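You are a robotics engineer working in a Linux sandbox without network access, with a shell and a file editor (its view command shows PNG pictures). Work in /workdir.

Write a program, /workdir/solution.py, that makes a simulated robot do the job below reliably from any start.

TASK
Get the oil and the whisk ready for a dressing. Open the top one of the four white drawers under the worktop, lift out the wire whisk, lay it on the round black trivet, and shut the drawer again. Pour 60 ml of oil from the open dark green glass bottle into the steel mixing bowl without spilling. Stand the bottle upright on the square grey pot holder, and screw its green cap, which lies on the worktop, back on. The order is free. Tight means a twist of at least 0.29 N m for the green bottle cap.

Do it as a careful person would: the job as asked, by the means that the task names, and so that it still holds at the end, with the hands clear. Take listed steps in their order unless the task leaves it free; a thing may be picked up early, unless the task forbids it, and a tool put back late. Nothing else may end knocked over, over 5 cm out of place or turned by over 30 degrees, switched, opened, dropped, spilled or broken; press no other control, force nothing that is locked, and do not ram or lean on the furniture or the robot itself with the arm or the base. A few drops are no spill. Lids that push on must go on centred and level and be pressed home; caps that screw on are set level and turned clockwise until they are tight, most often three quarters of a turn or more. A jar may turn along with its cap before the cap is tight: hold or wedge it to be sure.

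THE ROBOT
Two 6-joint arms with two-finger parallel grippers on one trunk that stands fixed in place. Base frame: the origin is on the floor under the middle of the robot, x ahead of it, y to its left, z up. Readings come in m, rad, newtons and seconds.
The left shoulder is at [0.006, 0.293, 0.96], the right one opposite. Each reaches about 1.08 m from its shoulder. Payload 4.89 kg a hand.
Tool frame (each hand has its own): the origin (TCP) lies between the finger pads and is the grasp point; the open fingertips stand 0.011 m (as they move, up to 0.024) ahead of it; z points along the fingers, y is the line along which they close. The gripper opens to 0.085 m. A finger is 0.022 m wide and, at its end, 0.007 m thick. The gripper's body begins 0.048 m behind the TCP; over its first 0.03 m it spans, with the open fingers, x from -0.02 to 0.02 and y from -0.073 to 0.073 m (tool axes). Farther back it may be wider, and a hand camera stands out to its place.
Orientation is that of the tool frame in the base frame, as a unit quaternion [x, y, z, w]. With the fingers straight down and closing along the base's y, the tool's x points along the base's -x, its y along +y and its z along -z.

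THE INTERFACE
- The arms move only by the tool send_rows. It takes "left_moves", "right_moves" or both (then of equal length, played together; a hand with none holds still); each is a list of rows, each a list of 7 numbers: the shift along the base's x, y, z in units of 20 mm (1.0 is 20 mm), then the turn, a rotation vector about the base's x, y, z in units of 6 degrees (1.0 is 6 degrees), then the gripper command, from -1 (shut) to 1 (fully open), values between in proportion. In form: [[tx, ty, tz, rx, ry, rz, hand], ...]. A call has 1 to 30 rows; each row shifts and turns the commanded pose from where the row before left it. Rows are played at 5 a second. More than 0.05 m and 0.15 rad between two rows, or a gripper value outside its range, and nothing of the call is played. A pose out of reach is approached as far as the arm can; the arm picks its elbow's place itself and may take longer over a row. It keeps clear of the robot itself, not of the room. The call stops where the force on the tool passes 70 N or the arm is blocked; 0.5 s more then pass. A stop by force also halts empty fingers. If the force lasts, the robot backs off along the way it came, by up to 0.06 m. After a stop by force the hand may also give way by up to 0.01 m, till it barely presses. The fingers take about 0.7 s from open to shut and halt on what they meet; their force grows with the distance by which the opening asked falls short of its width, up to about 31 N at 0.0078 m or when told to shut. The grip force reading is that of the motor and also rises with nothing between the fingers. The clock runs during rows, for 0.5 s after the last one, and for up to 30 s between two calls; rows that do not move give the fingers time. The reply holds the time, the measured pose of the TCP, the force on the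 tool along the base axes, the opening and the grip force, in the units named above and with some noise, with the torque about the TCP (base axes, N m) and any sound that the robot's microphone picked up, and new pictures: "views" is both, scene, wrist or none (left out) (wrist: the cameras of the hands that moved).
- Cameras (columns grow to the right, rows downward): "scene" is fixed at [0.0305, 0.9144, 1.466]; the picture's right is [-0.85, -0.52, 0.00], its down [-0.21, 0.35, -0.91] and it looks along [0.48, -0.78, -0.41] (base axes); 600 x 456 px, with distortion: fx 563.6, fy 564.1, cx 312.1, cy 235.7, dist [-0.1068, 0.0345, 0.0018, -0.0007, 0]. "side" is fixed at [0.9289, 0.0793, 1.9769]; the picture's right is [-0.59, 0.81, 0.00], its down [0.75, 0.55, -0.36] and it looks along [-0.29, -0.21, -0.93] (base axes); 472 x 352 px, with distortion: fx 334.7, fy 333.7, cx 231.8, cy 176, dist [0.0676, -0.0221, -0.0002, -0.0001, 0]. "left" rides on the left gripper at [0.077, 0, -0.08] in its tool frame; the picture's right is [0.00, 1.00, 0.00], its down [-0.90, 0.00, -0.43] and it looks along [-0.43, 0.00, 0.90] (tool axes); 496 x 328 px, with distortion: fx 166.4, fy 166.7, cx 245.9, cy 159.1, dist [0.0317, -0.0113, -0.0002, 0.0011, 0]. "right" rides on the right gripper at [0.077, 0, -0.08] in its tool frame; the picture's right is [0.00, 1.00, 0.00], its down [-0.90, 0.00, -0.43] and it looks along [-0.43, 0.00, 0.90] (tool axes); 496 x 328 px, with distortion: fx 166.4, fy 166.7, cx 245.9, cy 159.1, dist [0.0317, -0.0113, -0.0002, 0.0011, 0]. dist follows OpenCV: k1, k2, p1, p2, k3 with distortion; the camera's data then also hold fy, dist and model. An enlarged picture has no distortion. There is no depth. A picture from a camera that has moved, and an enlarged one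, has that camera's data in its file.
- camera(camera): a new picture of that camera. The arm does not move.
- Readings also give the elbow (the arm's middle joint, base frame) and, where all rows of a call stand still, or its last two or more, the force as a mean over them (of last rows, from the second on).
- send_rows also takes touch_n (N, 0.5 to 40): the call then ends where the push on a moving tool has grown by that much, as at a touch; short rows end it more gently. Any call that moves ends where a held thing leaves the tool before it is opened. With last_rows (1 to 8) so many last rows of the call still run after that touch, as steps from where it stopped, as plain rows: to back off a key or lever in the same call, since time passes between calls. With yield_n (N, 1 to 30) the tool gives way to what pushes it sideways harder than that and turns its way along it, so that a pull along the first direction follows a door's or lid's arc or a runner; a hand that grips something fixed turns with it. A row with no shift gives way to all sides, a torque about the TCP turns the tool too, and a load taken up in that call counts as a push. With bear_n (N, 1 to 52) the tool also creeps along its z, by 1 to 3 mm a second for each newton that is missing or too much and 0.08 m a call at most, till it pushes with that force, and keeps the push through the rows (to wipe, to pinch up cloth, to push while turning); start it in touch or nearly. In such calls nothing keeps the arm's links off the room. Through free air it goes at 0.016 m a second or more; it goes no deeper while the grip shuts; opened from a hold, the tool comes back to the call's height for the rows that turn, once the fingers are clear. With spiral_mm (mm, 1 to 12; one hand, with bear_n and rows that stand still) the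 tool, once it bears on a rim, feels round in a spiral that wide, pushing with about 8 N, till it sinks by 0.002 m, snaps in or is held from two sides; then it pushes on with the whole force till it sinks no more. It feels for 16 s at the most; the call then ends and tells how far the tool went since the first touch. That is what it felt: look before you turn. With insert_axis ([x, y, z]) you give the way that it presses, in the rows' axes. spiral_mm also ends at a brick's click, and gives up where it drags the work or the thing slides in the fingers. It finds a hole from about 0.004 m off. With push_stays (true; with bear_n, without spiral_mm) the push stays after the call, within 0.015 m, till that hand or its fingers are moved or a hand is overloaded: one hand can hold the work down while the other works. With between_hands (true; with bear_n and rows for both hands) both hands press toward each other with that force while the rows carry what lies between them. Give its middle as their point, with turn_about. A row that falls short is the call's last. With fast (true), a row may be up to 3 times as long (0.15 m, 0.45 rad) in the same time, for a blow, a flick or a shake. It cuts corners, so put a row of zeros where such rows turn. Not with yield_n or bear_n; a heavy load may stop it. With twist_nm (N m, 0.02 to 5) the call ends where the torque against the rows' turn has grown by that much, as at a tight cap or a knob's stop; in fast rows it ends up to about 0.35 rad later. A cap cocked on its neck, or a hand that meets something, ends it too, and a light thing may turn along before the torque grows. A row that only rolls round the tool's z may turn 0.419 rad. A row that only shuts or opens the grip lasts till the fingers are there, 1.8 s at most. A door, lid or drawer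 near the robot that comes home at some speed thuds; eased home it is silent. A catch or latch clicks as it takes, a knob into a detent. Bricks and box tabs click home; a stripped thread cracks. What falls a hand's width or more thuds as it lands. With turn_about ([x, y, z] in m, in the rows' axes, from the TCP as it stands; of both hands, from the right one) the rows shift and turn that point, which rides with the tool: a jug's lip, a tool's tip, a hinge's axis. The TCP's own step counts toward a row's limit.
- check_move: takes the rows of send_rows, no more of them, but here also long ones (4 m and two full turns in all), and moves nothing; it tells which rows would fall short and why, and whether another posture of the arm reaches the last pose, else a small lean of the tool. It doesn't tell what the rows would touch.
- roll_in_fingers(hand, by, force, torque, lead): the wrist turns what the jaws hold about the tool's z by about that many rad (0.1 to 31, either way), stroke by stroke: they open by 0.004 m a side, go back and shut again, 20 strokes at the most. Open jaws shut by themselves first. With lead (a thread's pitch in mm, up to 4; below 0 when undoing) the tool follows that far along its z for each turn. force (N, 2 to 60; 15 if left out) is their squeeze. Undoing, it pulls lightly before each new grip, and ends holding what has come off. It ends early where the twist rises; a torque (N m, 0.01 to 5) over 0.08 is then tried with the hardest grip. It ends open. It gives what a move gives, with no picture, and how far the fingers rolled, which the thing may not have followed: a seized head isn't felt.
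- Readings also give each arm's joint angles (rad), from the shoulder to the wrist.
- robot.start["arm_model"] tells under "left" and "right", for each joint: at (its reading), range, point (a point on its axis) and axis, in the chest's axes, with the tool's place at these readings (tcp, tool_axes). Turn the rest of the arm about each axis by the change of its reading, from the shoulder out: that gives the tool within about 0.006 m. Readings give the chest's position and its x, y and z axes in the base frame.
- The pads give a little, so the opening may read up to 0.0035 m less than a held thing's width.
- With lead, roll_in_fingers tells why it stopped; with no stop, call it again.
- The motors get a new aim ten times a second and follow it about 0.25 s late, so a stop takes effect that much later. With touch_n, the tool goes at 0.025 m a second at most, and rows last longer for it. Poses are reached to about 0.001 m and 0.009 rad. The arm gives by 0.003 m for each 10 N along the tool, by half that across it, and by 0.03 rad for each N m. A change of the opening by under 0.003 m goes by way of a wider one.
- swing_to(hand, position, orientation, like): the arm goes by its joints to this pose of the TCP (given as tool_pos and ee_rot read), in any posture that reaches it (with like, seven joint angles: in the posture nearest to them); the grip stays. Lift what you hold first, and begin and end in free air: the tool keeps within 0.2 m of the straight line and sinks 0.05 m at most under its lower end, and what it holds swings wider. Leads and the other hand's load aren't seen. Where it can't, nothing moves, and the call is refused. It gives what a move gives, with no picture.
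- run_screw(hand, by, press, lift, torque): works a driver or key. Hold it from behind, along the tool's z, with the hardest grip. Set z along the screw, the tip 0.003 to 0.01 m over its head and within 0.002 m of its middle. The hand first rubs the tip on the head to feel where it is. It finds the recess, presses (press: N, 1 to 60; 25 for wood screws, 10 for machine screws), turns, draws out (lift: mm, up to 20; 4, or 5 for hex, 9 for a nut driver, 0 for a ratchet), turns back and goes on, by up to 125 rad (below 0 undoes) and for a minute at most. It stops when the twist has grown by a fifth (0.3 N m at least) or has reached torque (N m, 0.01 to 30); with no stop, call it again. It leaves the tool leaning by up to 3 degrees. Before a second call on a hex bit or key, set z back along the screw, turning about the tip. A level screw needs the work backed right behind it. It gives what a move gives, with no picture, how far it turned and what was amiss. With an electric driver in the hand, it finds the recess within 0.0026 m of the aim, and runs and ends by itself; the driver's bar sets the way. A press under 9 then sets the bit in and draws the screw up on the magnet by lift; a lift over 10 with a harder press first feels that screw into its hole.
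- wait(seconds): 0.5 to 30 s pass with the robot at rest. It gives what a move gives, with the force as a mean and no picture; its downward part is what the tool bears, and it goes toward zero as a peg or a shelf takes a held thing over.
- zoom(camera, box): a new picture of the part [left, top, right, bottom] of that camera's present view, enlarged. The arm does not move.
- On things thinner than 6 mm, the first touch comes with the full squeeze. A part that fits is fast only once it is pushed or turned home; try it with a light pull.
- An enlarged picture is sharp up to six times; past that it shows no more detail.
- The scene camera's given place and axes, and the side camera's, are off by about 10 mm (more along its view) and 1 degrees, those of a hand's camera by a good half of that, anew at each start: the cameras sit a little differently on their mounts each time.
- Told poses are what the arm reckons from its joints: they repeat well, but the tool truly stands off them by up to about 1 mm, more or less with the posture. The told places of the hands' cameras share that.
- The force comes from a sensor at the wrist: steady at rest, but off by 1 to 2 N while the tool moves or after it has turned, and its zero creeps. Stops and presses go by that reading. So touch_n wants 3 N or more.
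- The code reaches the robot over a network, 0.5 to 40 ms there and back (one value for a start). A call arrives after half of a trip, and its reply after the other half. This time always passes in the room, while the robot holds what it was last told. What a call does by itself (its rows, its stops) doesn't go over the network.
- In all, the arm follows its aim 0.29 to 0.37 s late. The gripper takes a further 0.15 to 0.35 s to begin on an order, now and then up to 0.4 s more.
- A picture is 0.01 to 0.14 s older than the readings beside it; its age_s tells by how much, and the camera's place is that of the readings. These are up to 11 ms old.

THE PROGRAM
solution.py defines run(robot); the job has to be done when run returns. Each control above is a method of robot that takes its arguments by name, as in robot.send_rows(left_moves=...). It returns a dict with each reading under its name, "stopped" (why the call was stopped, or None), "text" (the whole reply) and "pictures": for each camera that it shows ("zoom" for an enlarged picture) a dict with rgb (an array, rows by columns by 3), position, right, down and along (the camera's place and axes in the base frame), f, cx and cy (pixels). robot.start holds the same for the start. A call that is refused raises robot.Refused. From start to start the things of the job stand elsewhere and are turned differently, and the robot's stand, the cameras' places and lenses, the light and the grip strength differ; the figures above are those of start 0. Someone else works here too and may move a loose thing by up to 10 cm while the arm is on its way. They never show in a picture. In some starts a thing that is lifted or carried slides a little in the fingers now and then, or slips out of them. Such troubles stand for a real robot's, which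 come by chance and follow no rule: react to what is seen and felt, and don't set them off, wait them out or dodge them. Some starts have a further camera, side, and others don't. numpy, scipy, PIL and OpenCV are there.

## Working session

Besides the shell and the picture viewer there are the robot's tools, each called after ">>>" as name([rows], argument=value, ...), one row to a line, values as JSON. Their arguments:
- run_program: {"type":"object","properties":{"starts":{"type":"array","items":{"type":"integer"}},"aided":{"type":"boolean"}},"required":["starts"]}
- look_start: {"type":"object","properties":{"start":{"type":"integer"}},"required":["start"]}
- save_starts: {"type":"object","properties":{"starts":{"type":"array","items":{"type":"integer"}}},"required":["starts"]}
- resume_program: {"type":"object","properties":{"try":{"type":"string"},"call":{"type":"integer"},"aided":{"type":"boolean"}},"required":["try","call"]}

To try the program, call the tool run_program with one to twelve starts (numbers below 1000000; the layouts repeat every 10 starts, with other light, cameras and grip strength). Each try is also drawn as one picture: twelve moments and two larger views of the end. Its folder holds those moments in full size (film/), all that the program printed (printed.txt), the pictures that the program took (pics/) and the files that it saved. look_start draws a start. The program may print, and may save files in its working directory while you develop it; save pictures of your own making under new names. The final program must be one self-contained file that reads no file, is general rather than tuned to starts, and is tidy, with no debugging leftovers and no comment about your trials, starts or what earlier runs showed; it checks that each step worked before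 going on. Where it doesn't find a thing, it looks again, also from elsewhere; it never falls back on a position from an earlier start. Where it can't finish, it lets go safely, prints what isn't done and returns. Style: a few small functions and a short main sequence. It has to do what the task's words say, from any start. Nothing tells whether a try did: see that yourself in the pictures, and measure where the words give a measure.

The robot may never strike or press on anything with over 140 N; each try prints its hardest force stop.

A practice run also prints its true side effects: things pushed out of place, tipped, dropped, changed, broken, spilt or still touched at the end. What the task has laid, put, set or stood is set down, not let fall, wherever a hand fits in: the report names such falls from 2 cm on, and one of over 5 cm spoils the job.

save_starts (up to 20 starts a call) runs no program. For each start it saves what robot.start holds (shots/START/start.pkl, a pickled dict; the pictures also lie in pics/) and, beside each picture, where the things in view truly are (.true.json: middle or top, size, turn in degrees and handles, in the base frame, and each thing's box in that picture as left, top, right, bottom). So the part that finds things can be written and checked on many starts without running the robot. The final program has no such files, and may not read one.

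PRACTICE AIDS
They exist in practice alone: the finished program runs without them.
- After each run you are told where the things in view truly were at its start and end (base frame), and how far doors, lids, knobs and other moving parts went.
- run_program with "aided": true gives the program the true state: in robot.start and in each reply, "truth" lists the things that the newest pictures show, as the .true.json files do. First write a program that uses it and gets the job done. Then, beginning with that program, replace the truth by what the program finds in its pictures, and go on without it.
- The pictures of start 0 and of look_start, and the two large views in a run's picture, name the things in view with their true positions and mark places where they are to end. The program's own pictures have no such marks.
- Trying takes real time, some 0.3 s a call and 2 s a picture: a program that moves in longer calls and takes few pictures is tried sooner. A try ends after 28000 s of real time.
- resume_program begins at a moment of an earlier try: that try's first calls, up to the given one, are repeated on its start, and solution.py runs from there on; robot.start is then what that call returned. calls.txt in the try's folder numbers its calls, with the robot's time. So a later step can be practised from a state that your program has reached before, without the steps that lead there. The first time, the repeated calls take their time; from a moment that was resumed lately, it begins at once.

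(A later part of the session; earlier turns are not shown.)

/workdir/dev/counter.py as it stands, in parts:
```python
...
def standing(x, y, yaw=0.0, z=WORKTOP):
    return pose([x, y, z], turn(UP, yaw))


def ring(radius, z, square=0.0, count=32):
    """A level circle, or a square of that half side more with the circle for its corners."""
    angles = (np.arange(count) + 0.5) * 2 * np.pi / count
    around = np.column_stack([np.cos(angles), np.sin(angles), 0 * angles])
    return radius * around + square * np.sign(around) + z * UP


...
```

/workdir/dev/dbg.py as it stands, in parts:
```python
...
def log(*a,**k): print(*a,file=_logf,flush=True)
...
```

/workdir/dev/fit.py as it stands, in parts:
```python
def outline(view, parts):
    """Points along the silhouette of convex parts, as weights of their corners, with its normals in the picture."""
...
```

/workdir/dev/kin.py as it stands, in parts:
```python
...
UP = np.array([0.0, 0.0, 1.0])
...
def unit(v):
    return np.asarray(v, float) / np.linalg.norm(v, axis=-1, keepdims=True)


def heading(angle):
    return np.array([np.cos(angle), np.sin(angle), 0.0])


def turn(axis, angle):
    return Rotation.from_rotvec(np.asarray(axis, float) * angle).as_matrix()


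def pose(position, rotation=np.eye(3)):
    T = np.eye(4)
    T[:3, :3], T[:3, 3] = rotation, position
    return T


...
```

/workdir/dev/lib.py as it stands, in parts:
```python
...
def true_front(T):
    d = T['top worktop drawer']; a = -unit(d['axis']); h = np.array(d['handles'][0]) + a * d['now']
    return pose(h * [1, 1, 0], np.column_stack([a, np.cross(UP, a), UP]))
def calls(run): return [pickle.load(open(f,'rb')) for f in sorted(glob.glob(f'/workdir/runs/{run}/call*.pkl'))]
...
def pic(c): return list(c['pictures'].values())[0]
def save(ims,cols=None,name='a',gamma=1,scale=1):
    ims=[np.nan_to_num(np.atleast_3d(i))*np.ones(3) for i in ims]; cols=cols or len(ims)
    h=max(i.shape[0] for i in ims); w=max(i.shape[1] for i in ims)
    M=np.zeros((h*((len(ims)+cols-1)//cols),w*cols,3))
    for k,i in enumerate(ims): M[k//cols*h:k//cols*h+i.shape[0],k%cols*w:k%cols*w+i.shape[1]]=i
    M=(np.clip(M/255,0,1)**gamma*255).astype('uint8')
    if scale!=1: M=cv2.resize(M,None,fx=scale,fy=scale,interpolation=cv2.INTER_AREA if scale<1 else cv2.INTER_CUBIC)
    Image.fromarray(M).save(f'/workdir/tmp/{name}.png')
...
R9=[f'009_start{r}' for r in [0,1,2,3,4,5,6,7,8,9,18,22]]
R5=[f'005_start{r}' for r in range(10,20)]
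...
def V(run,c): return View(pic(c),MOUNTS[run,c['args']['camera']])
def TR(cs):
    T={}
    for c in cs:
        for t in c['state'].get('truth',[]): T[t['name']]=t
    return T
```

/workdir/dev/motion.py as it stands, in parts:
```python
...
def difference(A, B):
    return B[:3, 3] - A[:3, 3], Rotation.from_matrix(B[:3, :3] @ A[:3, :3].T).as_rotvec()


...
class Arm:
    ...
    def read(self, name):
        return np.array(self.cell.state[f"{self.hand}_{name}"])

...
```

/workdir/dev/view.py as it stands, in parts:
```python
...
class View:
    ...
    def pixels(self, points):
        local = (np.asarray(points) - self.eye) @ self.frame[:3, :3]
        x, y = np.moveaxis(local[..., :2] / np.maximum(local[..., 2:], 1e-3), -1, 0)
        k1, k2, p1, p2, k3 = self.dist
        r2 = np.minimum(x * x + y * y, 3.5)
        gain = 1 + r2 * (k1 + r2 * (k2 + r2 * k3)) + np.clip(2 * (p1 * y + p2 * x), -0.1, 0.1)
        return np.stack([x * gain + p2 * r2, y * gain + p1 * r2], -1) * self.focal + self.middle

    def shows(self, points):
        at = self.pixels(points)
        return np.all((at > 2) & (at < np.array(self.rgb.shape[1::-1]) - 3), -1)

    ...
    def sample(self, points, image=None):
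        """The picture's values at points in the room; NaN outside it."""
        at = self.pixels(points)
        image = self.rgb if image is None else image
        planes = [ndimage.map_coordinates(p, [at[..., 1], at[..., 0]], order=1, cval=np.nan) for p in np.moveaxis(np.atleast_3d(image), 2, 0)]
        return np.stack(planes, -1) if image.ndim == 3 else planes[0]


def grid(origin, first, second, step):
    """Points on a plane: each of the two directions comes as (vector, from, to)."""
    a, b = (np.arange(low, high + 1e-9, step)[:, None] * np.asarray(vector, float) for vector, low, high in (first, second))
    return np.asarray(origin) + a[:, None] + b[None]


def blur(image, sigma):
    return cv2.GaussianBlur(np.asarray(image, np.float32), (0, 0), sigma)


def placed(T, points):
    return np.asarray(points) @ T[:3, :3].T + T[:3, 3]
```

View /workdir/tmp/a.png

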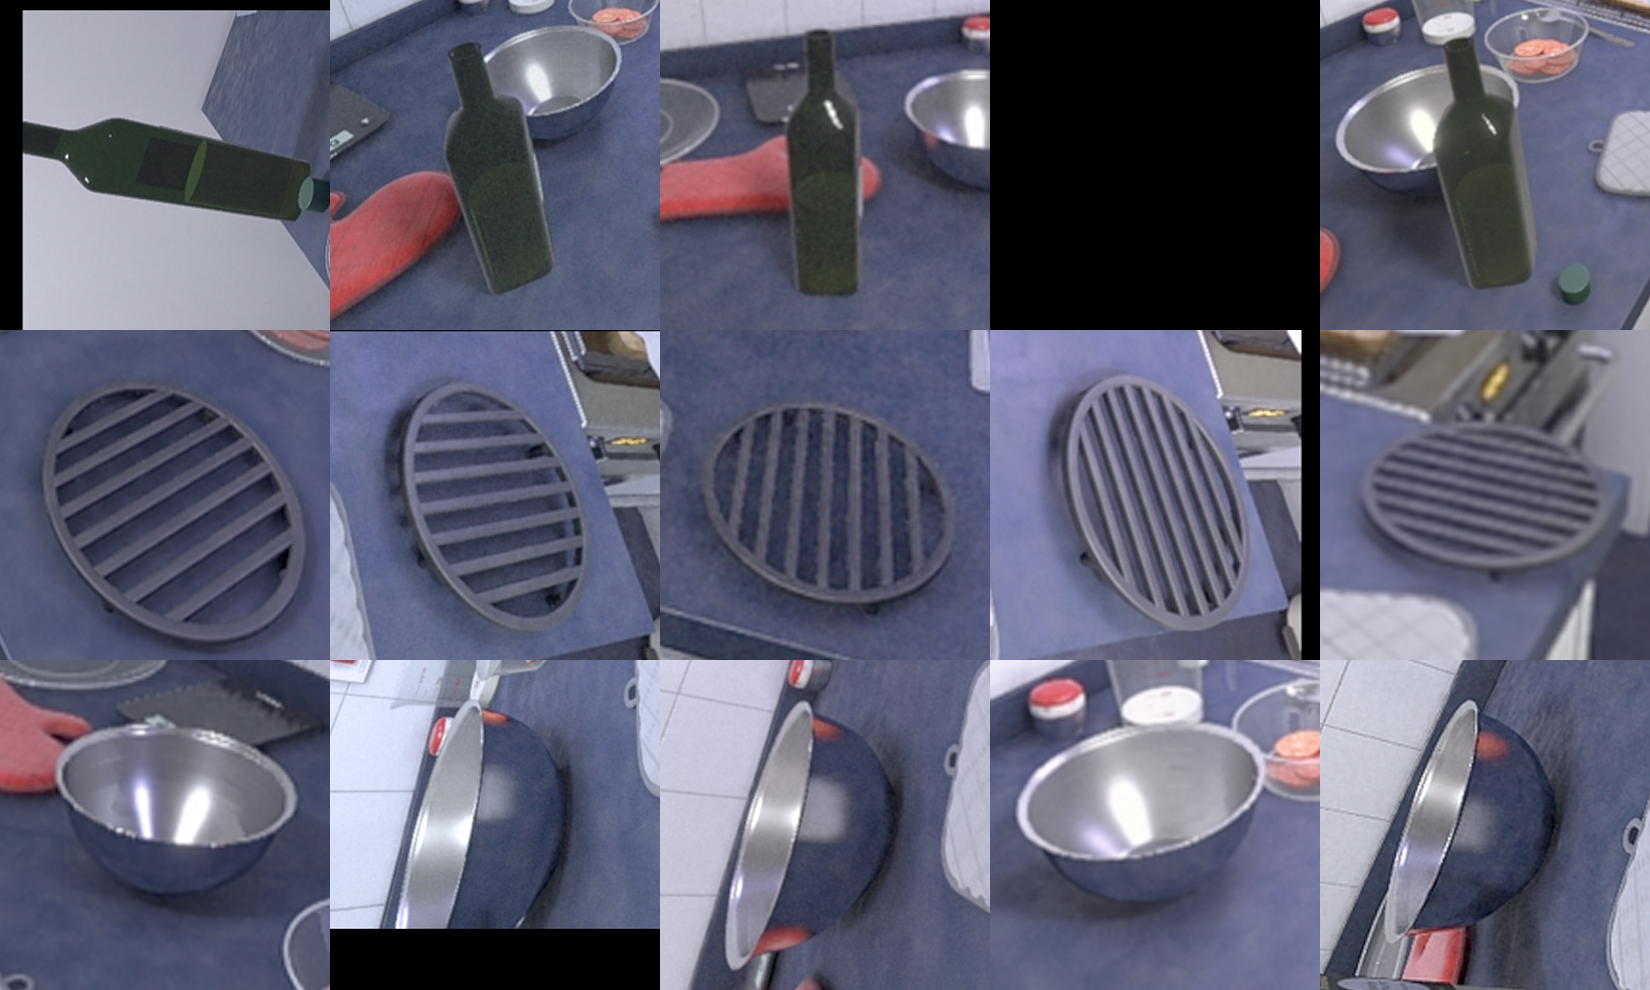

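```bash
cd /workdir/dev && cat >> lib.py <<'E'
def crop(v,p,rad,n=330,parts=None):
    p=np.array(p); q=v.pixels(p); s=rad*v.focal[0]/((p-v.eye)@v.frame[:3,2]); k=n/2/s
    im=cv2.warpAffine(v.rgb,np.array([[-k,0,n/2+k*q[0]],[0,-k,n/2+k*q[1]]]),(n,n),flags=cv2.INTER_CUBIC)
    if parts is not None:
        w,_=outline(v,parts)
        for x,y in np.round(n/2-k*(v.pixels(w@np.vstack(parts))-q)).astype(int):
            if 0<=x<n and 0<=y<n: im[y,x]=(255,255,0)
    return im
def into(v,T):
    v.frame=np.linalg.inv(T)@v.frame; v.eye=v.frame[:3,3]; return v
def true_pose(t): return standing(*t['centre'][:2],np.radians(t['yaw']),t['foot_top_z'][0])
E
cat > t.py <<'E'
from lib import *
import lib
ALL={r:calls(r) for r in R9}
def views(name,rad,maxd):
    out=[]
    for r,c in ALL.items():
        for j in (3,4,8,9,11,13,15,17,19,21):
            t=TR(c[:j+1]).get(name)
            if t is None: continue
            v=V(r,c[j]); p=np.array(t['centre'])
            if v.shows(p+rad*np.vstack([np.eye(3),-np.eye(3)])).all() and np.linalg.norm(v.eye-p)<maxd: out.append(into(v,true_pose(t)))
    print(name,len(out)); return out
lib.search=lambda v,s,x,d:x
def go(vs,shape,x,d):
    for _ in range(3): x,s=fit(vs,shape,x,d)
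    print(x,s); return x
vs=views('olive oil bottle',.07,.75)
sh=lambda x:[np.vstack([ring(x[0],0.002,x[1]-x[0],16),ring(x[0],x[2],x[1]-x[0],16),ring(x[3],x[4],count=16),ring(x[5],x[6],x[7],count=16)]),np.vstack([ring(x[8],x[4]),ring(x[9],x[10])])]
x=go(vs,sh,[.012,.035,.195,.015,.232,.015,.215,.012,.0145,.0145,.292],[.003]*11)
ims=[crop(v,[0,0,.146],.17,450,sh(x)) for v in sorted(vs,key=lambda v:np.linalg.norm(v.eye-[0,0,.15]))[:4]]
save(ims,4,gamma=.7)
go(views('trivet',.05,.5),lambda x:[np.vstack([ring(x[0],x[1]),ring(x[0],x[2])])],[.09,.012,.018],[.002]*3)
go(views('pot holder',.05,.5),lambda x:[np.vstack([ring(x[0],x[1],x[3]),ring(x[0],x[2],x[3])])+[x[4],x[5],0]],[.03,.004,.01,.05,0,0],[.003]*6)
go(views('green bottle cap',.02,.5),lambda x:[np.vstack([ring(x[0],x[1]),ring(x[0],x[2])])],[.0165,0,.022],[.001]*3)
vs=views('steel mixing bowl',.08,.7)
go(vs,lambda x:[np.vstack([ring(x[0],x[1]),ring(x[0],x[2])])],[.11,.103,.105],[.002]*3)
E
python3 t.py | sed 's/np.float64//g'
```

```text
olive oil bottle 12
[0.0153 0.0342 0.2007 0.0157 0.2293 0.0254 0.2085 0.0072 0.0142 0.012  0.2918] 0.8363870326546077
trivet 5
[0.0896 0.0167 0.017 ] 0.7182849401059379
pot holder 72
[ 0.0333  0.0088  0.0097  0.047  -0.0009 -0.0035] 0.43968008661309826
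green bottle cap 41
[ 0.0162 -0.0004  0.0216] 0.8095913232895751
steel mixing bowl 8
[0.1102 0.1035 0.1049] 0.8819152183512338
```

View /workdir/tmp/a.png

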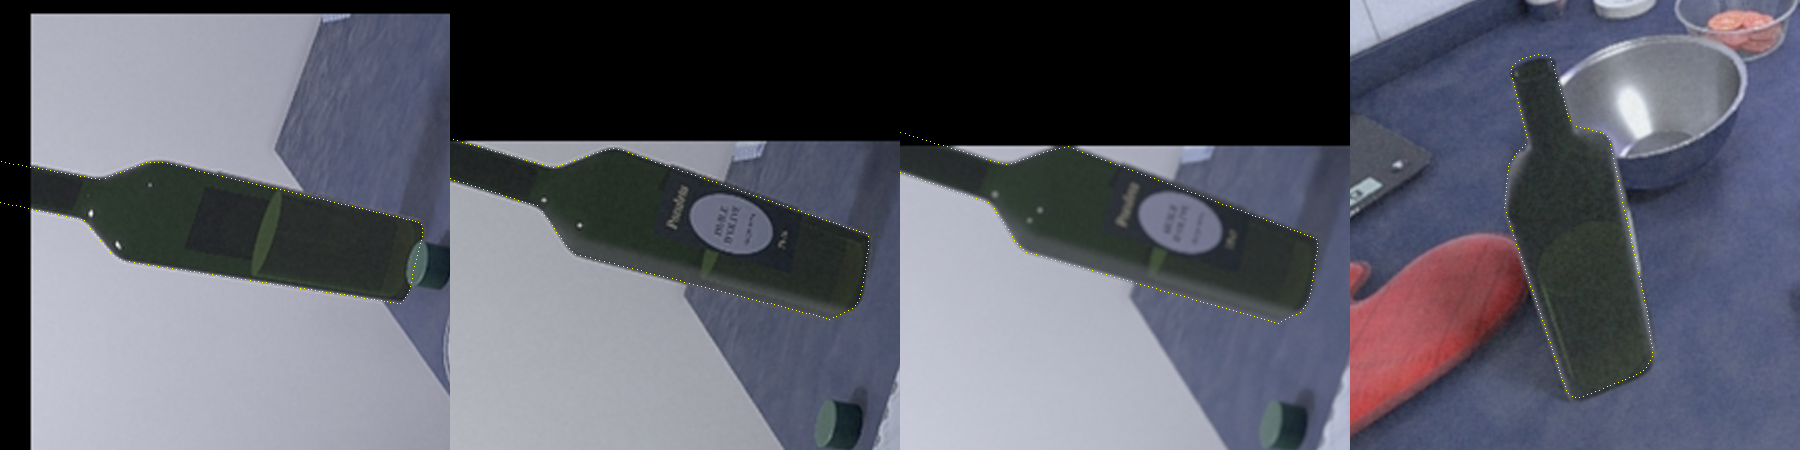

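```bash
cd /workdir/dev && cat > things.py <<'E'


def tints(view, F):
    """Lightness, redness and blueness, each against those of the bare worktop."""
    logs = np.log(blur(view.rgb, 0.7) + 8) @ np.array([[1, 1, 1], [3, -3, 0], [0, -3, 3]]).T / 3
    worktop = view.sample(placed(F, grid(WORKTOP * UP, ([1, 0, 0], 0.02, 0.35), ([0, 1, 0], -0.2, 0.9), 0.01)), logs).reshape(-1, 3)
    return logs - np.ma.median(np.ma.masked_invalid(worktop), 0).filled(np.nan)
E
echo "kin motion view fit mount counter things" > parts.txt
cat > t.py <<'E'
from lib import *
S={}
pts={'olive oil bottle':np.vstack([ring(.015,z,count=4) for z in np.linspace(.02,.2,10)]),'trivet':np.vstack([ring(r,.017) for r in (.02,.04,.06,.08)]),'pot holder':np.vstack([ring(r,.01) for r in (.02,.04,.06)]),'green bottle cap':np.vstack([ring(.008,z) for z in (.005,.02)]),'steel mixing bowl':np.vstack([ring(r,.105) for r in (.06,.08,.1)])}
for r in R9+R5:
    c=calls(r); T=TR(c[:4]); F=true_front(TR(c))
    for j in ((0,5,10,12,14,16,18,20) if r in R9 else (0,2,5,7,9,11)):
        v=V(r,c[j]); t=tints(v,F); T=TR(c[:j+1])
        for n,p in pts.items():
            if n in T:
                s=v.sample(placed(true_pose(T[n]),p),t)
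                if np.isfinite(s).all() and v.pixels(T[n]['centre'])[1]<175: S.setdefault(n,[]).append(np.median(s,0))
        S.setdefault('top',[]).extend(v.sample(placed(F,[[.27,-.1,.87],[.25,0,.87],[.24,.15,.87],[.1,.7,.87]]),t))
for n,s in S.items(): print(n,len(s),np.nanpercentile(s,[2,10,50,90,98],axis=0).T.round(2).tolist())
E
python3 t.py
```

```text
olive oil bottle 50 [[-0.89, -0.83, -0.74, -0.67, -0.6], [-0.08, -0.07, -0.04, -0.02, -0.02], [-0.48, -0.46, -0.41, -0.31, -0.29]]
trivet 64 [[-0.36, -0.3, -0.19, -0.08, -0.06], [0.03, 0.04, 0.05, 0.06, 0.08], [-0.15, -0.09, -0.04, -0.01, 0.01]]
pot holder 156 [[0.56, 0.62, 0.8, 0.88, 0.9], [0.01, 0.02, 0.04, 0.05, 0.05], [-0.23, -0.21, -0.18, -0.12, -0.08]]
steel mixing bowl 83 [[0.24, 0.35, 0.49, 0.59, 0.66], [0.04, 0.05, 0.07, 0.08, 0.08], [-0.26, -0.26, -0.22, -0.19, -0.17]]
top 624 [[-0.51, -0.1, 0.04, 0.16, 0.26], [-0.03, -0.02, -0.0, 0.01, 0.04], [-0.15, -0.0, 0.08, 0.13, 0.17]]
green bottle cap 80 [[-0.4, -0.3, 0.01, 0.08, 0.29], [-0.32, -0.3, -0.26, -0.2, -0.07], [-0.45, -0.43, -0.38, -0.28, -0.17]]
```

```bash
cd /workdir/dev && cat >> things.py <<'E'


def solid(*rings):
    return np.vstack([ring(*r) for r in rings])


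class Thing:
    """A kind of thing on the worktop: its convex parts, its tint, and points where that tint does and doesn't show."""

    def __init__(self, name, parts, tint, leeway, inside, around):
        self.name, self.parts, self.tint, self.leeway, self.inside, self.around = name, parts, tint, leeway, inside, around

    def shape(self, x):
        return [placed(standing(*x), part) for part in self.parts]

    def likeness(self, view, F, feet):
        alike = np.exp(-0.5 * np.sum(((tints(view, F) - self.tint) / self.leeway) ** 2, 2))
        inside, around = (np.ma.masked_invalid(view.sample(feet[..., None, :] + points, alike)) for points in (self.inside, self.around))
        return np.ma.masked_where(inside.count(-1) < 0.6 * len(self.inside), inside.mean(-1) - around.mean(-1))

    def find(self, views, F, feet):
        """Where among a grid of places it stands, as (x, y, yaw), or None."""
        scores = np.ma.array([self.likeness(view, F, feet) for view in views]).mean(0).filled(0)
        peaks = np.argwhere((scores == ndimage.maximum_filter(scores, 7)) & (scores > 0.12))
        found = []
        for i, j in sorted(peaks, key=lambda at: -scores[tuple(at)])[:3]:
            x, share = fit(views, self.shape, [*feet[i, j, :2], 0], [0.008, 0.008, 0.5])
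            found.append((share * scores[i, j], share, x))
        return found


BOTTLE = Thing("bottle", [solid((0.015, 0.002, 0.0192), (0.015, 0.2007, 0.0192), (0.0254, 0.2085, 0.0072), (0.0157, 0.229)), solid((0.0138, 0.229), (0.0132, 0.2918))],
               (-0.74, -0.04, -0.41), (0.3, 0.09, 0.15), solid(*[(0.012, z, 0, 4) for z in np.arange(0.01, 0.24, 0.02)]), solid((0.065, 0, 0, 12)))
CAP = Thing("cap", [solid((0.0163, 0), (0.0163, 0.0217))], (-0.1, -0.27, -0.38), (0.5, 0.1, 0.18), solid((0.008, 0.006, 0, 6), (0.008, 0.02, 0, 6)), solid((0.04, 0, 0, 12)))
BOWL = Thing("bowl", [solid((0.11, 0.1035), (0.11, 0.105))], (0.6, 0.07, -0.22), (0.4, 0.08, 0.12), solid((0.07, 0.105, 0, 12), (0.098, 0.105)), solid((0.125, 0.105)))
HOLDER = Thing("pot holder", [solid((0.033, 0.006, 0.047), (0.033, 0.01, 0.047))], (0.8, 0.04, -0.17), (0.28, 0.07, 0.13), solid((0.03, 0.01, 0, 8), (0.066, 0.01, 0, 16)), solid((0.11, 0.01)))
TRIVET = Thing("trivet", [solid((0.0896, 0.014), (0.0896, 0.018))], (-0.22, 0.055, -0.06), (0.22, 0.05, 0.09), solid((0.03, 0.017, 0, 11), (0.055, 0.017, 0, 17), (0.08, 0.017)), solid((0.108, 0.01)))
E
cat >> lib.py <<'E'
NAMES={'bottle':'olive oil bottle','cap':'green bottle cap','bowl':'steel mixing bowl','pot holder':'pot holder','trivet':'trivet'}
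E
cat > t.py <<'E'
from lib import *
import time
for r in R9+R5:
    c=calls(r); T={**TR(c),**TR(c[:4])}; F=true_front(TR(c)); vs=[V(r,c[k]) for k in (0,5 if r in R9 else 2)]
    feet=placed(F,grid(WORKTOP*UP,([1,0,0],.03,.7),([0,1,0],-.24,1.1),.01)); s=r[-7:]; t=time.time()
    for th in (BOTTLE,CAP,BOWL,HOLDER,TRIVET):
        f=th.find(vs,F,feet); tt=T.get(NAMES[th.name])
        if tt is None: s+=' | ?'; continue
        e=[np.linalg.norm(q[2][:2]-tt['centre'][:2]) for q in f]
        good=[(q[0]/max(q[1],1e-9),q[1],1000*d,(np.degrees(q[2][2])-tt['yaw']+45)%90-45) for q,d in zip(f,e) if d<.03]; bad=[q[0] for q,d in zip(f,e) if d>=.03]
        s+=' | '+('%.2f %.2f %4.1f'%good[0][:3] if good else '     ---      ')+(' %3.0f°'%good[0][3] if th is BOTTLE and good else '')+' (%.2f)'%max(bad,default=0)
    print(s,'%.1f'%(time.time()-t))
E
python3 t.py
```

```text
_start0 | 0.64 1.00  2.2   2° (0.20) | 0.68 0.96  2.9 (0.00) | 0.57 0.97  4.0 (0.09) | 0.83 0.88  5.2 (0.19) | 0.43 0.85  1.4 (0.10) 1.1
_start1 | 0.65 0.82  3.9   3° (0.09) | 0.58 0.97  2.5 (0.00) | 0.61 0.90  3.8 (0.17) | 0.86 0.70 18.8 (0.15) | 0.55 0.72 11.9 (0.20) 0.9
_start2 | 0.59 0.92  2.5   8° (0.12) | 0.70 0.95  0.4 (0.00) | 0.62 0.98  0.9 (0.10) | 0.93 0.76  4.5 (0.23) | 0.50 0.63  1.6 (0.05) 1.0
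_start3 | 0.65 0.85  0.7   5° (0.15) | 0.60 0.88  0.5 (0.00) | 0.57 0.94  2.4 (0.08) | 0.83 0.73 19.0 (0.15) | 0.56 0.68 12.9 (0.05) 1.0
_start4 | 0.57 0.96  2.8  -2° (0.30) | 0.78 0.97  2.1 (0.00) | 0.65 1.00  2.3 (0.11) | 0.81 0.71  4.6 (0.23) | 0.52 0.54  0.7 (0.09) 0.9
_start5 | 0.58 0.82  3.1  -3° (0.19) | 0.67 0.87  1.2 (0.00) | 0.64 0.90  0.5 (0.08) | 0.83 0.67  6.0 (0.20) | 0.50 0.70 15.8 (0.08) 0.9
_start6 | 0.56 0.50 29.2 -24° (0.27) | 0.59 0.94  1.3 (0.00) | 0.58 0.96  3.0 (0.07) | 0.91 0.84 19.4 (0.20) | 0.53 0.63 10.7 (0.08) 1.0
_start7 | 0.67 0.94  0.4   1° (0.18) | 0.70 0.93  0.5 (0.00) | 0.47 0.83  2.5 (0.15) | 0.88 0.75  6.0 (0.32) | 0.42 0.75  4.2 (0.16) 1.0
_start8 | 0.55 0.95  2.3  -5° (0.19) | 0.69 0.94  0.4 (0.00) | 0.62 0.96  2.7 (0.10) | 0.93 0.77  6.3 (0.19) | 0.41 0.64  0.1 (0.12) 1.0
_start9 |      ---       (0.00) | 0.65 0.99  2.1 (0.00) | 0.56 1.00  1.5 (0.09) | 0.84 0.66  4.3 (0.20) | 0.50 0.69  2.3 (0.08) 0.9
start18 | 0.57 0.99  1.9  -7° (0.15) | 0.69 0.95  2.5 (0.00) | 0.64 0.91  4.1 (0.07) | 0.91 0.88  6.0 (0.17) | 0.44 0.63  2.8 (0.13) 1.0
start22 | 0.61 0.91  2.1   2° (0.14) | 0.68 0.96  1.4 (0.00) | 0.65 0.98  1.7 (0.13) | 0.90 0.74  4.0 (0.22) | 0.40 0.59  2.1 (0.05) 1.0
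start10 | 0.64 1.00  4.5   5° (0.21) | 0.64 0.94  4.2 (0.00) | 0.59 0.98  9.7 (0.12) | 0.84 0.84  5.8 (0.18) | 0.38 0.80  3.7 (0.08) 1.0
start11 | 0.65 0.86  2.1   3° (0.14) | 0.52 0.94  1.4 (0.00) | 0.60 0.91  3.2 (0.15) | 0.87 0.74 16.1 (0.30) | 0.50 0.67  3.1 (0.20) 1.0
start12 | 0.62 0.97  5.7   2° (0.14) | 0.71 0.96  3.3 (0.00) | 0.64 0.96  6.8 (0.10) | 0.94 0.76  1.6 (0.23) | 0.46 0.63  5.0 (0.07) 1.0
start13 | 0.68 0.72  2.4 -16° (0.15) | 0.51 0.91  5.0 (0.00) | 0.59 0.91 11.8 (0.11) | 0.86 0.75 18.2 (0.13) | 0.55 0.69  7.0 (0.07) 0.9
start14 |      ---       (0.28) | 0.72 0.93  1.9 (0.00) | 0.63 1.00  1.8 (0.12) | 0.84 0.69 18.0 (0.28) | 0.55 0.61  5.4 (0.10) 0.9
start15 | 0.61 0.86  0.5  -4° (0.25) | 0.58 0.97  1.2 (0.00) | 0.59 0.91  2.8 (0.10) | 0.88 0.79  7.2 (0.27) | 0.48 0.72 11.1 (0.06) 1.0
start16 | 0.55 0.39 28.7 -18° (0.23) | 0.53 0.97  3.8 (0.00) | 0.58 0.92  8.4 (0.12) | 0.85 0.83 21.5 (0.13) | 0.48 0.78 10.2 (0.06) 1.0
start17 | 0.71 0.92  1.6   4° (0.17) | 0.70 0.88  0.5 (0.00) | 0.45 0.80  4.1 (0.18) | 0.90 0.88  8.1 (0.20) | 0.47 0.69  3.7 (0.13) 1.0
start18 | 0.55 0.95  3.6  -1° (0.14) | 0.63 0.89  6.0 (0.00) | 0.60 0.76 12.0 (0.12) | 0.91 0.79  8.2 (0.17) | 0.48 0.60  7.4 (0.10) 1.0
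start19 |      ---       (0.18) | 0.68 0.99  5.6 (0.00) | 0.56 0.90  1.5 (0.10) | 0.78 0.75  4.3 (0.15) | 0.49 0.67  3.4 (0.08) 1.0
```

```bash
cd /workdir/dev && cat > t2.py <<'E'
from lib import *
ims=[]
for r in R5:
    c=calls(r); T=TR(c); F=true_front(T); out=T['top worktop drawer']['now']; v=V(r,c[-1])
    ims.append(v.sample(placed(F,grid([-out,0,.745],([-1,0,0],-.56,0),([0,-1,0],-.25,.25),.0014))))
    w=T.get('wire whisk') or T.get('whisk'); print(r,out,placed(np.linalg.inv(F),v.eye),placed(np.linalg.inv(F),w['centre'])+[out,0,0],(w['yaw']-np.degrees(np.arctan2(F[1,0],F[0,0]))+180)%360-180,w['tilt'],w['size'],w['foot_top_z'])
save(ims,5)
E
python3 t2.py
```

```text
005_start10 0.4488 [-0.2487 -0.1033  1.0627] [0.2553 0.094  0.756 ] -132.0 0 [0.289, 0.056, 0.053] [0.729, 0.782]
005_start11 0.4496 [-0.2722 -0.0499  1.0579] [ 0.2383 -0.0247  0.756 ] -53.0 0 [0.289, 0.056, 0.053] [0.729, 0.782]
005_start12 0.3908 [-0.2478 -0.0951  1.0558] [ 0.386 -0.022  0.756] -178.0 0 [0.289, 0.056, 0.053] [0.729, 0.782]
005_start13 0.4497 [-0.2785 -0.0524  1.0614] [0.3189 0.0403 0.756 ] 112.0 0 [0.289, 0.056, 0.053] [0.729, 0.782]
005_start14 0.4488 [-0.246   0.0976  1.0557] [0.3493 0.0905 0.756 ] 12.0 0 [0.289, 0.056, 0.053] [0.729, 0.782]
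005_start15 0.4485 [-0.2491 -0.0959  1.0575] [0.3352 0.1216 0.756 ] 23.0 0 [0.289, 0.056, 0.053] [0.729, 0.782]
005_start16 0.4509 [-0.2763 -0.0522  1.0708] [0.2114 0.0431 0.756 ] -167.0 0 [0.289, 0.056, 0.053] [0.729, 0.782]
005_start17 0.4499 [-0.2409  0.0987  1.0591] [0.2758 0.1032 0.756 ] -157.0 0 [0.289, 0.056, 0.053] [0.729, 0.782]
005_start18 0.3505 [-0.2516 -0.0985  1.0538] [ 0.1075 -0.0085  0.756 ] -95.0 0 [0.289, 0.056, 0.053] [0.729, 0.782]
005_start19 0.4491 [-0.243   0.0907  1.0483] [0.3147 0.0389 0.756 ] 111.0 0 [0.289, 0.056, 0.053] [0.729, 0.782]
```

View /workdir/tmp/a.png

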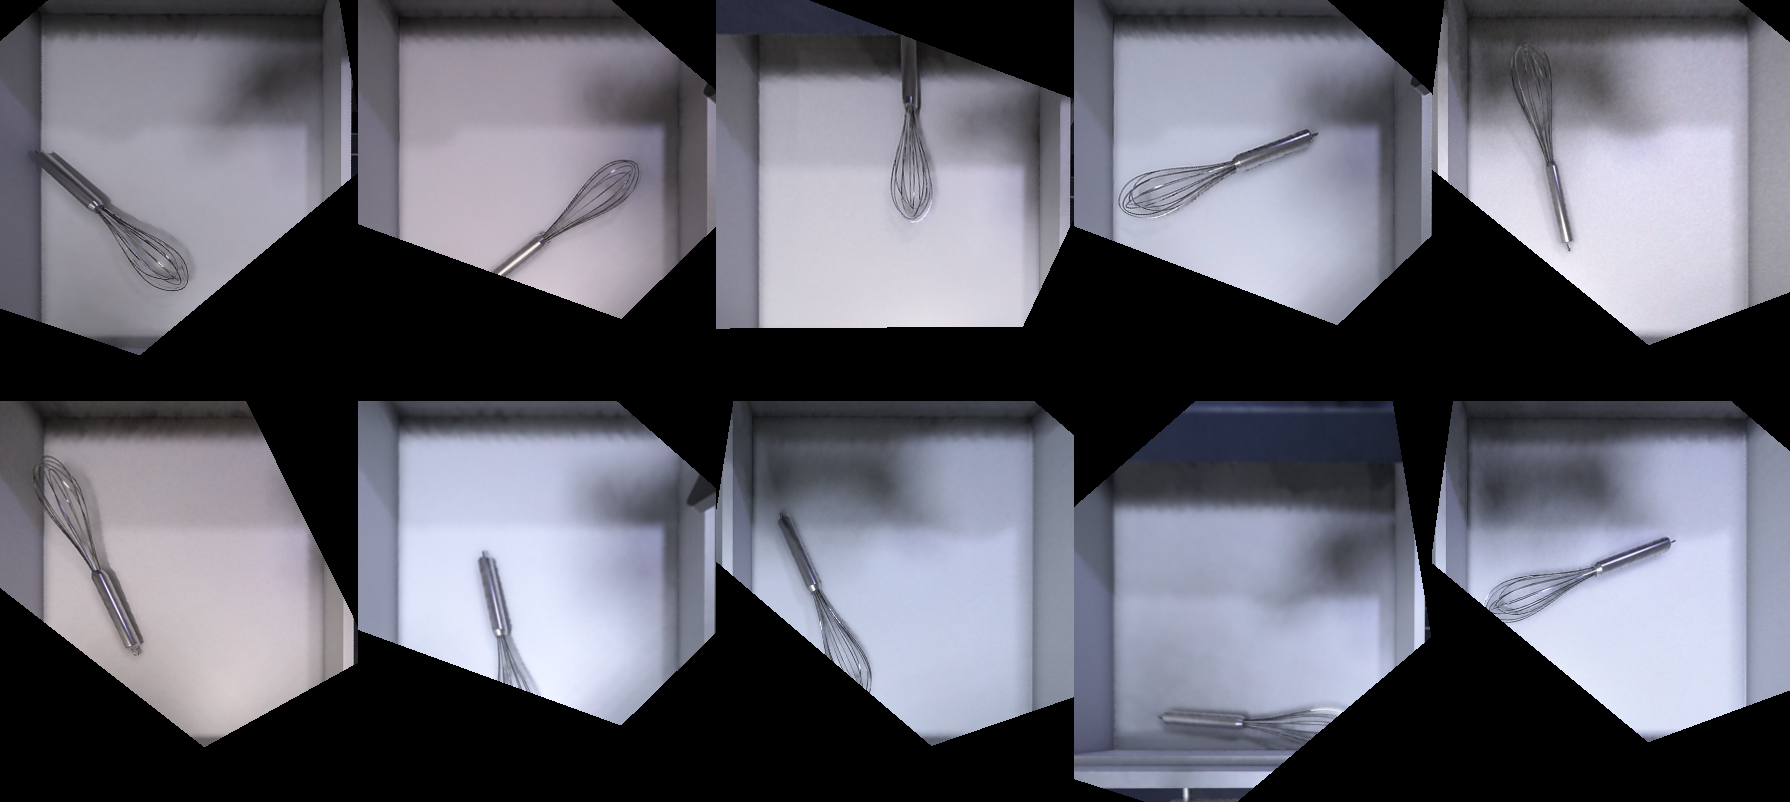

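```bash
cd /workdir/dev && python3 - <<'E'
s=open('things.py').read()
a=s.index("class Thing")
s=s[:a]+'''class Thing:
    """A kind of thing on the worktop: its convex parts, its tint, and points where that tint does and doesn't show."""

    def __init__(self, name, parts, tint, spread, inside, around, square=False):
        self.name, self.parts, self.tint, self.spread, self.inside, self.around = name, parts, tint, spread, inside, around
        self.yaws = np.radians(range(0, 90, 15)) if square else [0.0]

    def likeness(self, view, F, feet):
        alike = np.exp(-0.5 * np.sum(((tints(view, F) - self.tint) / self.spread) ** 2, 2))
        inside, around = (np.ma.masked_invalid(view.sample(feet[..., None, :] + points, alike)) for points in (self.inside, self.around))
        return np.ma.masked_where(inside.count(-1) < 0.6 * len(self.inside), inside.mean(-1) - around.mean(-1))

    def fit(self, views, foot):
        shape = lambda x: [placed(standing(*x, z=foot[2]), part) for part in self.parts]
        x, share = max((fit(views, shape, [*foot[:2], yaw], [0.008, 0.008, 0.07]) for yaw in self.yaws), key=lambda f: f[1])
        return standing(*x, z=foot[2]), share

    def find(self, views, F, feet):
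        """Its pose, if it stands near one of a grid of places, or None."""
        scores = np.ma.array([self.likeness(view, F, feet) for view in views]).mean(0).filled(0)
        peaks = map(tuple, np.argwhere((scores == ndimage.maximum_filter(scores, 7)) & (scores > max(0.2, 0.7 * scores.max()))))
        found = [(*self.fit(views, feet[at]), scores[at]) for at in sorted(peaks, key=lambda at: -scores[at])[:3]]
        return max((f for f in found if f[1] > 0.4), key=lambda f: f[1] * f[2], default=[None])[0]


BOTTLE = Thing("bottle", [solid((0.015, 0.002, 0.0192), (0.015, 0.2007, 0.0192), (0.0254, 0.2085, 0.0072), (0.0157, 0.229)), solid((0.0138, 0.229), (0.0132, 0.2918))],
               (-0.74, -0.04, -0.41), (0.3, 0.09, 0.15), solid(*[(0.012, z, 0, 4) for z in np.arange(0.01, 0.24, 0.02)]), ring(0.065, 0, 0, 12), square=True)
CAP = Thing("cap", [solid((0.0163, 0), (0.0163, 0.0217))], (-0.1, -0.27, -0.38), (0.5, 0.1, 0.18), solid((0.008, 0.006, 0, 6), (0.008, 0.02, 0, 6)), ring(0.04, 0, 0, 12))
BOWL = Thing("bowl", [solid((0.11, 0.1035), (0.11, 0.105))], (0.6, 0.07, -0.22), (0.4, 0.08, 0.12), solid((0.07, 0.105, 0, 12), (0.098, 0.105)), ring(0.125, 0.105))
HOLDER = Thing("pot holder", [solid((0.033, 0.006, 0.047), (0.033, 0.01, 0.047))], (0.8, 0.04, -0.17), (0.28, 0.07, 0.13), solid((0.03, 0.01, 0, 8), (0.066, 0.01, 0, 16)), ring(0.11, 0.01), square=True)
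TRIVET = Thing("trivet", [solid((0.0896, 0.014), (0.0896, 0.018))], (-0.22, 0.055, -0.06), (0.22, 0.05, 0.09), solid((0.03, 0.017, 0, 11), (0.055, 0.017, 0, 17), (0.08, 0.017)), ring(0.108, 0.01))

WHISK_PROFILE = np.array([[-0.135, 0.01], [-0.02, 0.01], [-0.018, 0.006], [0.06, 0.023], [0.098, 0.028], [0.125, 0.022], [0.143, 0.008]])


def whisk_axis(x):
    """Points along the whisk as it lies on a level; its own x runs from its middle towards the wires."""
    return np.multiply.outer(x, [1, 0, 0.07]) + 0.0195 * UP


def whisk_shape(W):
    hoops = [placed(W, ring(radius, 0, count=16)[:, ::-1] + whisk_axis(x)) for x, radius in WHISK_PROFILE]
    return [np.vstack(hoops[:2]), np.vstack(hoops[2:])]


def fit_whisk(view, W, doubt=0.005):
    lying = lambda x: W @ standing(*x, z=0)
    x, share = fit([view], lambda x: whisk_shape(lying(x)), np.zeros(3), [doubt, doubt, 8 * doubt])
    return lying(x) if share > 0.45 else None


def find_whisk(view, floor):
    """The whisk's pose on a plain floor, given as a fine grid, by the fine detail within its outline; or None."""
    step = np.linalg.norm(floor[1, 0] - floor[0, 0])
    light = np.log(view.rgb.mean(2) + 10)
    detail = np.minimum(blur(np.abs(blur(light, 0.7) - blur(light, 2.5)), 1.5) / 0.05, 1)
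    detail = np.nan_to_num(view.sample(floor + 0.02 * UP, detail), nan=0.2).astype(np.float32)
    offsets, best = grid(np.zeros(3), *[(unit(floor[k] - floor[0, 0]), -0.18, 0.18) for k in ((1, 0), (0, 1))], step), []
    for yaw in np.radians(range(0, 360, 4)):
        along, across = offsets @ heading(yaw), np.abs(offsets @ heading(yaw + np.pi / 2))
        inside = across < np.interp(along, *WHISK_PROFILE.T, left=-1, right=-1) + 0.002
        around = ndimage.binary_dilation(inside, iterations=int(0.03 / step)) & ~inside
        scores = cv2.filter2D(detail, -1, inside / inside.sum() - around / around.sum(), borderType=cv2.BORDER_CONSTANT)
        best.append((scores.max(), pose(floor.reshape(-1, 3)[scores.argmax()], turn(UP, yaw))))
    score, W = max(best, key=lambda b: b[0])
    find_whisk.score = score
    return fit_whisk(view, W) if score > 0.3 else None
'''
open('things.py','w').write(s)
E
cat > t.py <<'E'
from lib import *
import time
for r in R9:
    c=calls(r); T={**TR(c),**TR(c[:4])}; F=true_front(TR(c)); vs=[V(r,c[k]) for k in (0,5 if r in R9 else 2)]
    feet=placed(F,grid(WORKTOP*UP,([1,0,0],.03,.7),([0,1,0],-.24,1.1),.01)); s=r[-7:]; t=time.time()
    for th in (BOTTLE,CAP,BOWL,HOLDER,TRIVET):
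        f=th.find(vs,F,feet); tt=T.get(NAMES[th.name])
        s+=' | ---' if f is None else ' | %4.1f %3.0f'%(1000*np.linalg.norm(f[:2,3]-tt['centre'][:2]),(np.degrees(np.arctan2(f[1,0],f[0,0]))-tt['yaw']+45)%90-45 if len(th.yaws)>1 else 0)
    print(s,'%.1f'%(time.time()-t))
ims=[]
for r in R5:
    c=calls(r); T=TR(c); F=true_front(T); out=T['top worktop drawer']['now']; w=true_pose(T['whisk'])
    for k in (-2,-1):
        v=V(r,c[k]);t=time.time(); W=find_whisk(v,placed(F,grid([-out,0,.729],([1,0,0],.05,min(.52,out+.08)),([0,1,0],-.21,.21),.002)))
        d=difference(np.eye(4),np.linalg.inv(w)@W) if W is not None else np.zeros((2,3))
        print(r,'%.2f'%find_whisk.score,(d[0][:2]*1000).round(1),np.degrees(d[1][2]).round(1),'%.1f'%(time.time()-t),end=' ')
    print()
    if W is not None and len(ims)<4: ims.append(crop(v,W[:3,3],.17,400,whisk_shape(W)))
for r in ('006_start1','006_start2'):
    c=calls(r)[7:]; ims+=[pic(c[3*k])['rgb'][:,:] for k in (11,13,15,16)]
save(ims,4)
E
python3 t.py
```

```text
_start0 |  2.2   1 |  3.0   0 |  3.9   0 |  5.3  -1 |  1.4   0 1.1
_start1 |  3.7 -10 |  2.5   0 |  3.7   0 | 12.2  -4 | 12.5   0 1.0
_start2 |  2.4   8 |  0.3   0 |  1.0   0 |  4.6   1 |  1.6   0 1.0
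_start3 |  0.6   9 |  0.4   0 |  2.4   0 | 18.8  -2 | 12.7   0 1.5
_start4 |  2.8  -1 |  2.2   0 |  2.3   0 |  4.6   0 |  0.7   0 1.4
_start5 |  3.0  -0 |  1.1   0 |  0.5   0 |  5.8  -1 | 15.8   0 1.3
_start6 | 30.6  -5 |  1.1   0 |  3.1   0 | 19.6   1 | 10.4   0 1.4
_start7 |  0.8   4 |  0.4   0 |  2.4   0 |  5.9  -0 |  4.5   0 1.1
_start8 |  1.1  -5 |  0.3   0 |  2.9   0 |  6.5   2 | 12.4   0 1.1
_start9 | --- |  2.1   0 |  1.5   0 | 18.9  -3 |  2.3   0 0.9
start18 |  1.6  -5 |  2.7   0 |  4.0   0 |  6.0   0 |  3.2   0 1.1
start22 |  2.2   3 |  1.4   0 |  1.7   0 |  4.0  -0 |  2.1   0 1.1
005_start10 0.64 [0. 0.] 0.0 0.4 005_start10 0.60 [ 0.  -1.3] 1.1 0.4 
005_start11 0.62 [ 6.7 -0.9] 0.8 0.4 005_start11 0.73 [ 8. -1.] 1.1 0.4 
005_start12 0.66 [  52.3 -227.1] -175.7 0.4 005_start12 0.61 [-5.4  0.5] -0.2 0.4 
005_start13 0.64 [0. 0.] 0.0 0.4 005_start13 0.68 [ 0.6 -0.6] -0.7 0.4 
005_start14 0.61 [ 3.1 -2.2] 1.1 0.4 005_start14 0.67 [5.1 0. ] 0.5 0.4 
005_start15 0.58 [0. 0.] 0.0 0.4 005_start15 0.63 [ -6.  -12.4] 0.2 0.4 
005_start16 0.62 [0. 0.] 0.0 0.4 005_start16 0.53 [0. 0.] 0.0 0.4 
005_start17 0.68 [3.4 0.3] 0.4 0.4 005_start17 0.68 [-0.2  1.1] -0.5 0.4 
005_start18 0.67 [0. 0.] 0.0 0.3 005_start18 0.57 [0. 0.] 0.0 0.3 
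005_start19 0.68 [ 7.3 -1.2] 0.8 0.4 005_start19 0.79 [-0.1  2. ] -1.3 0.4 
```

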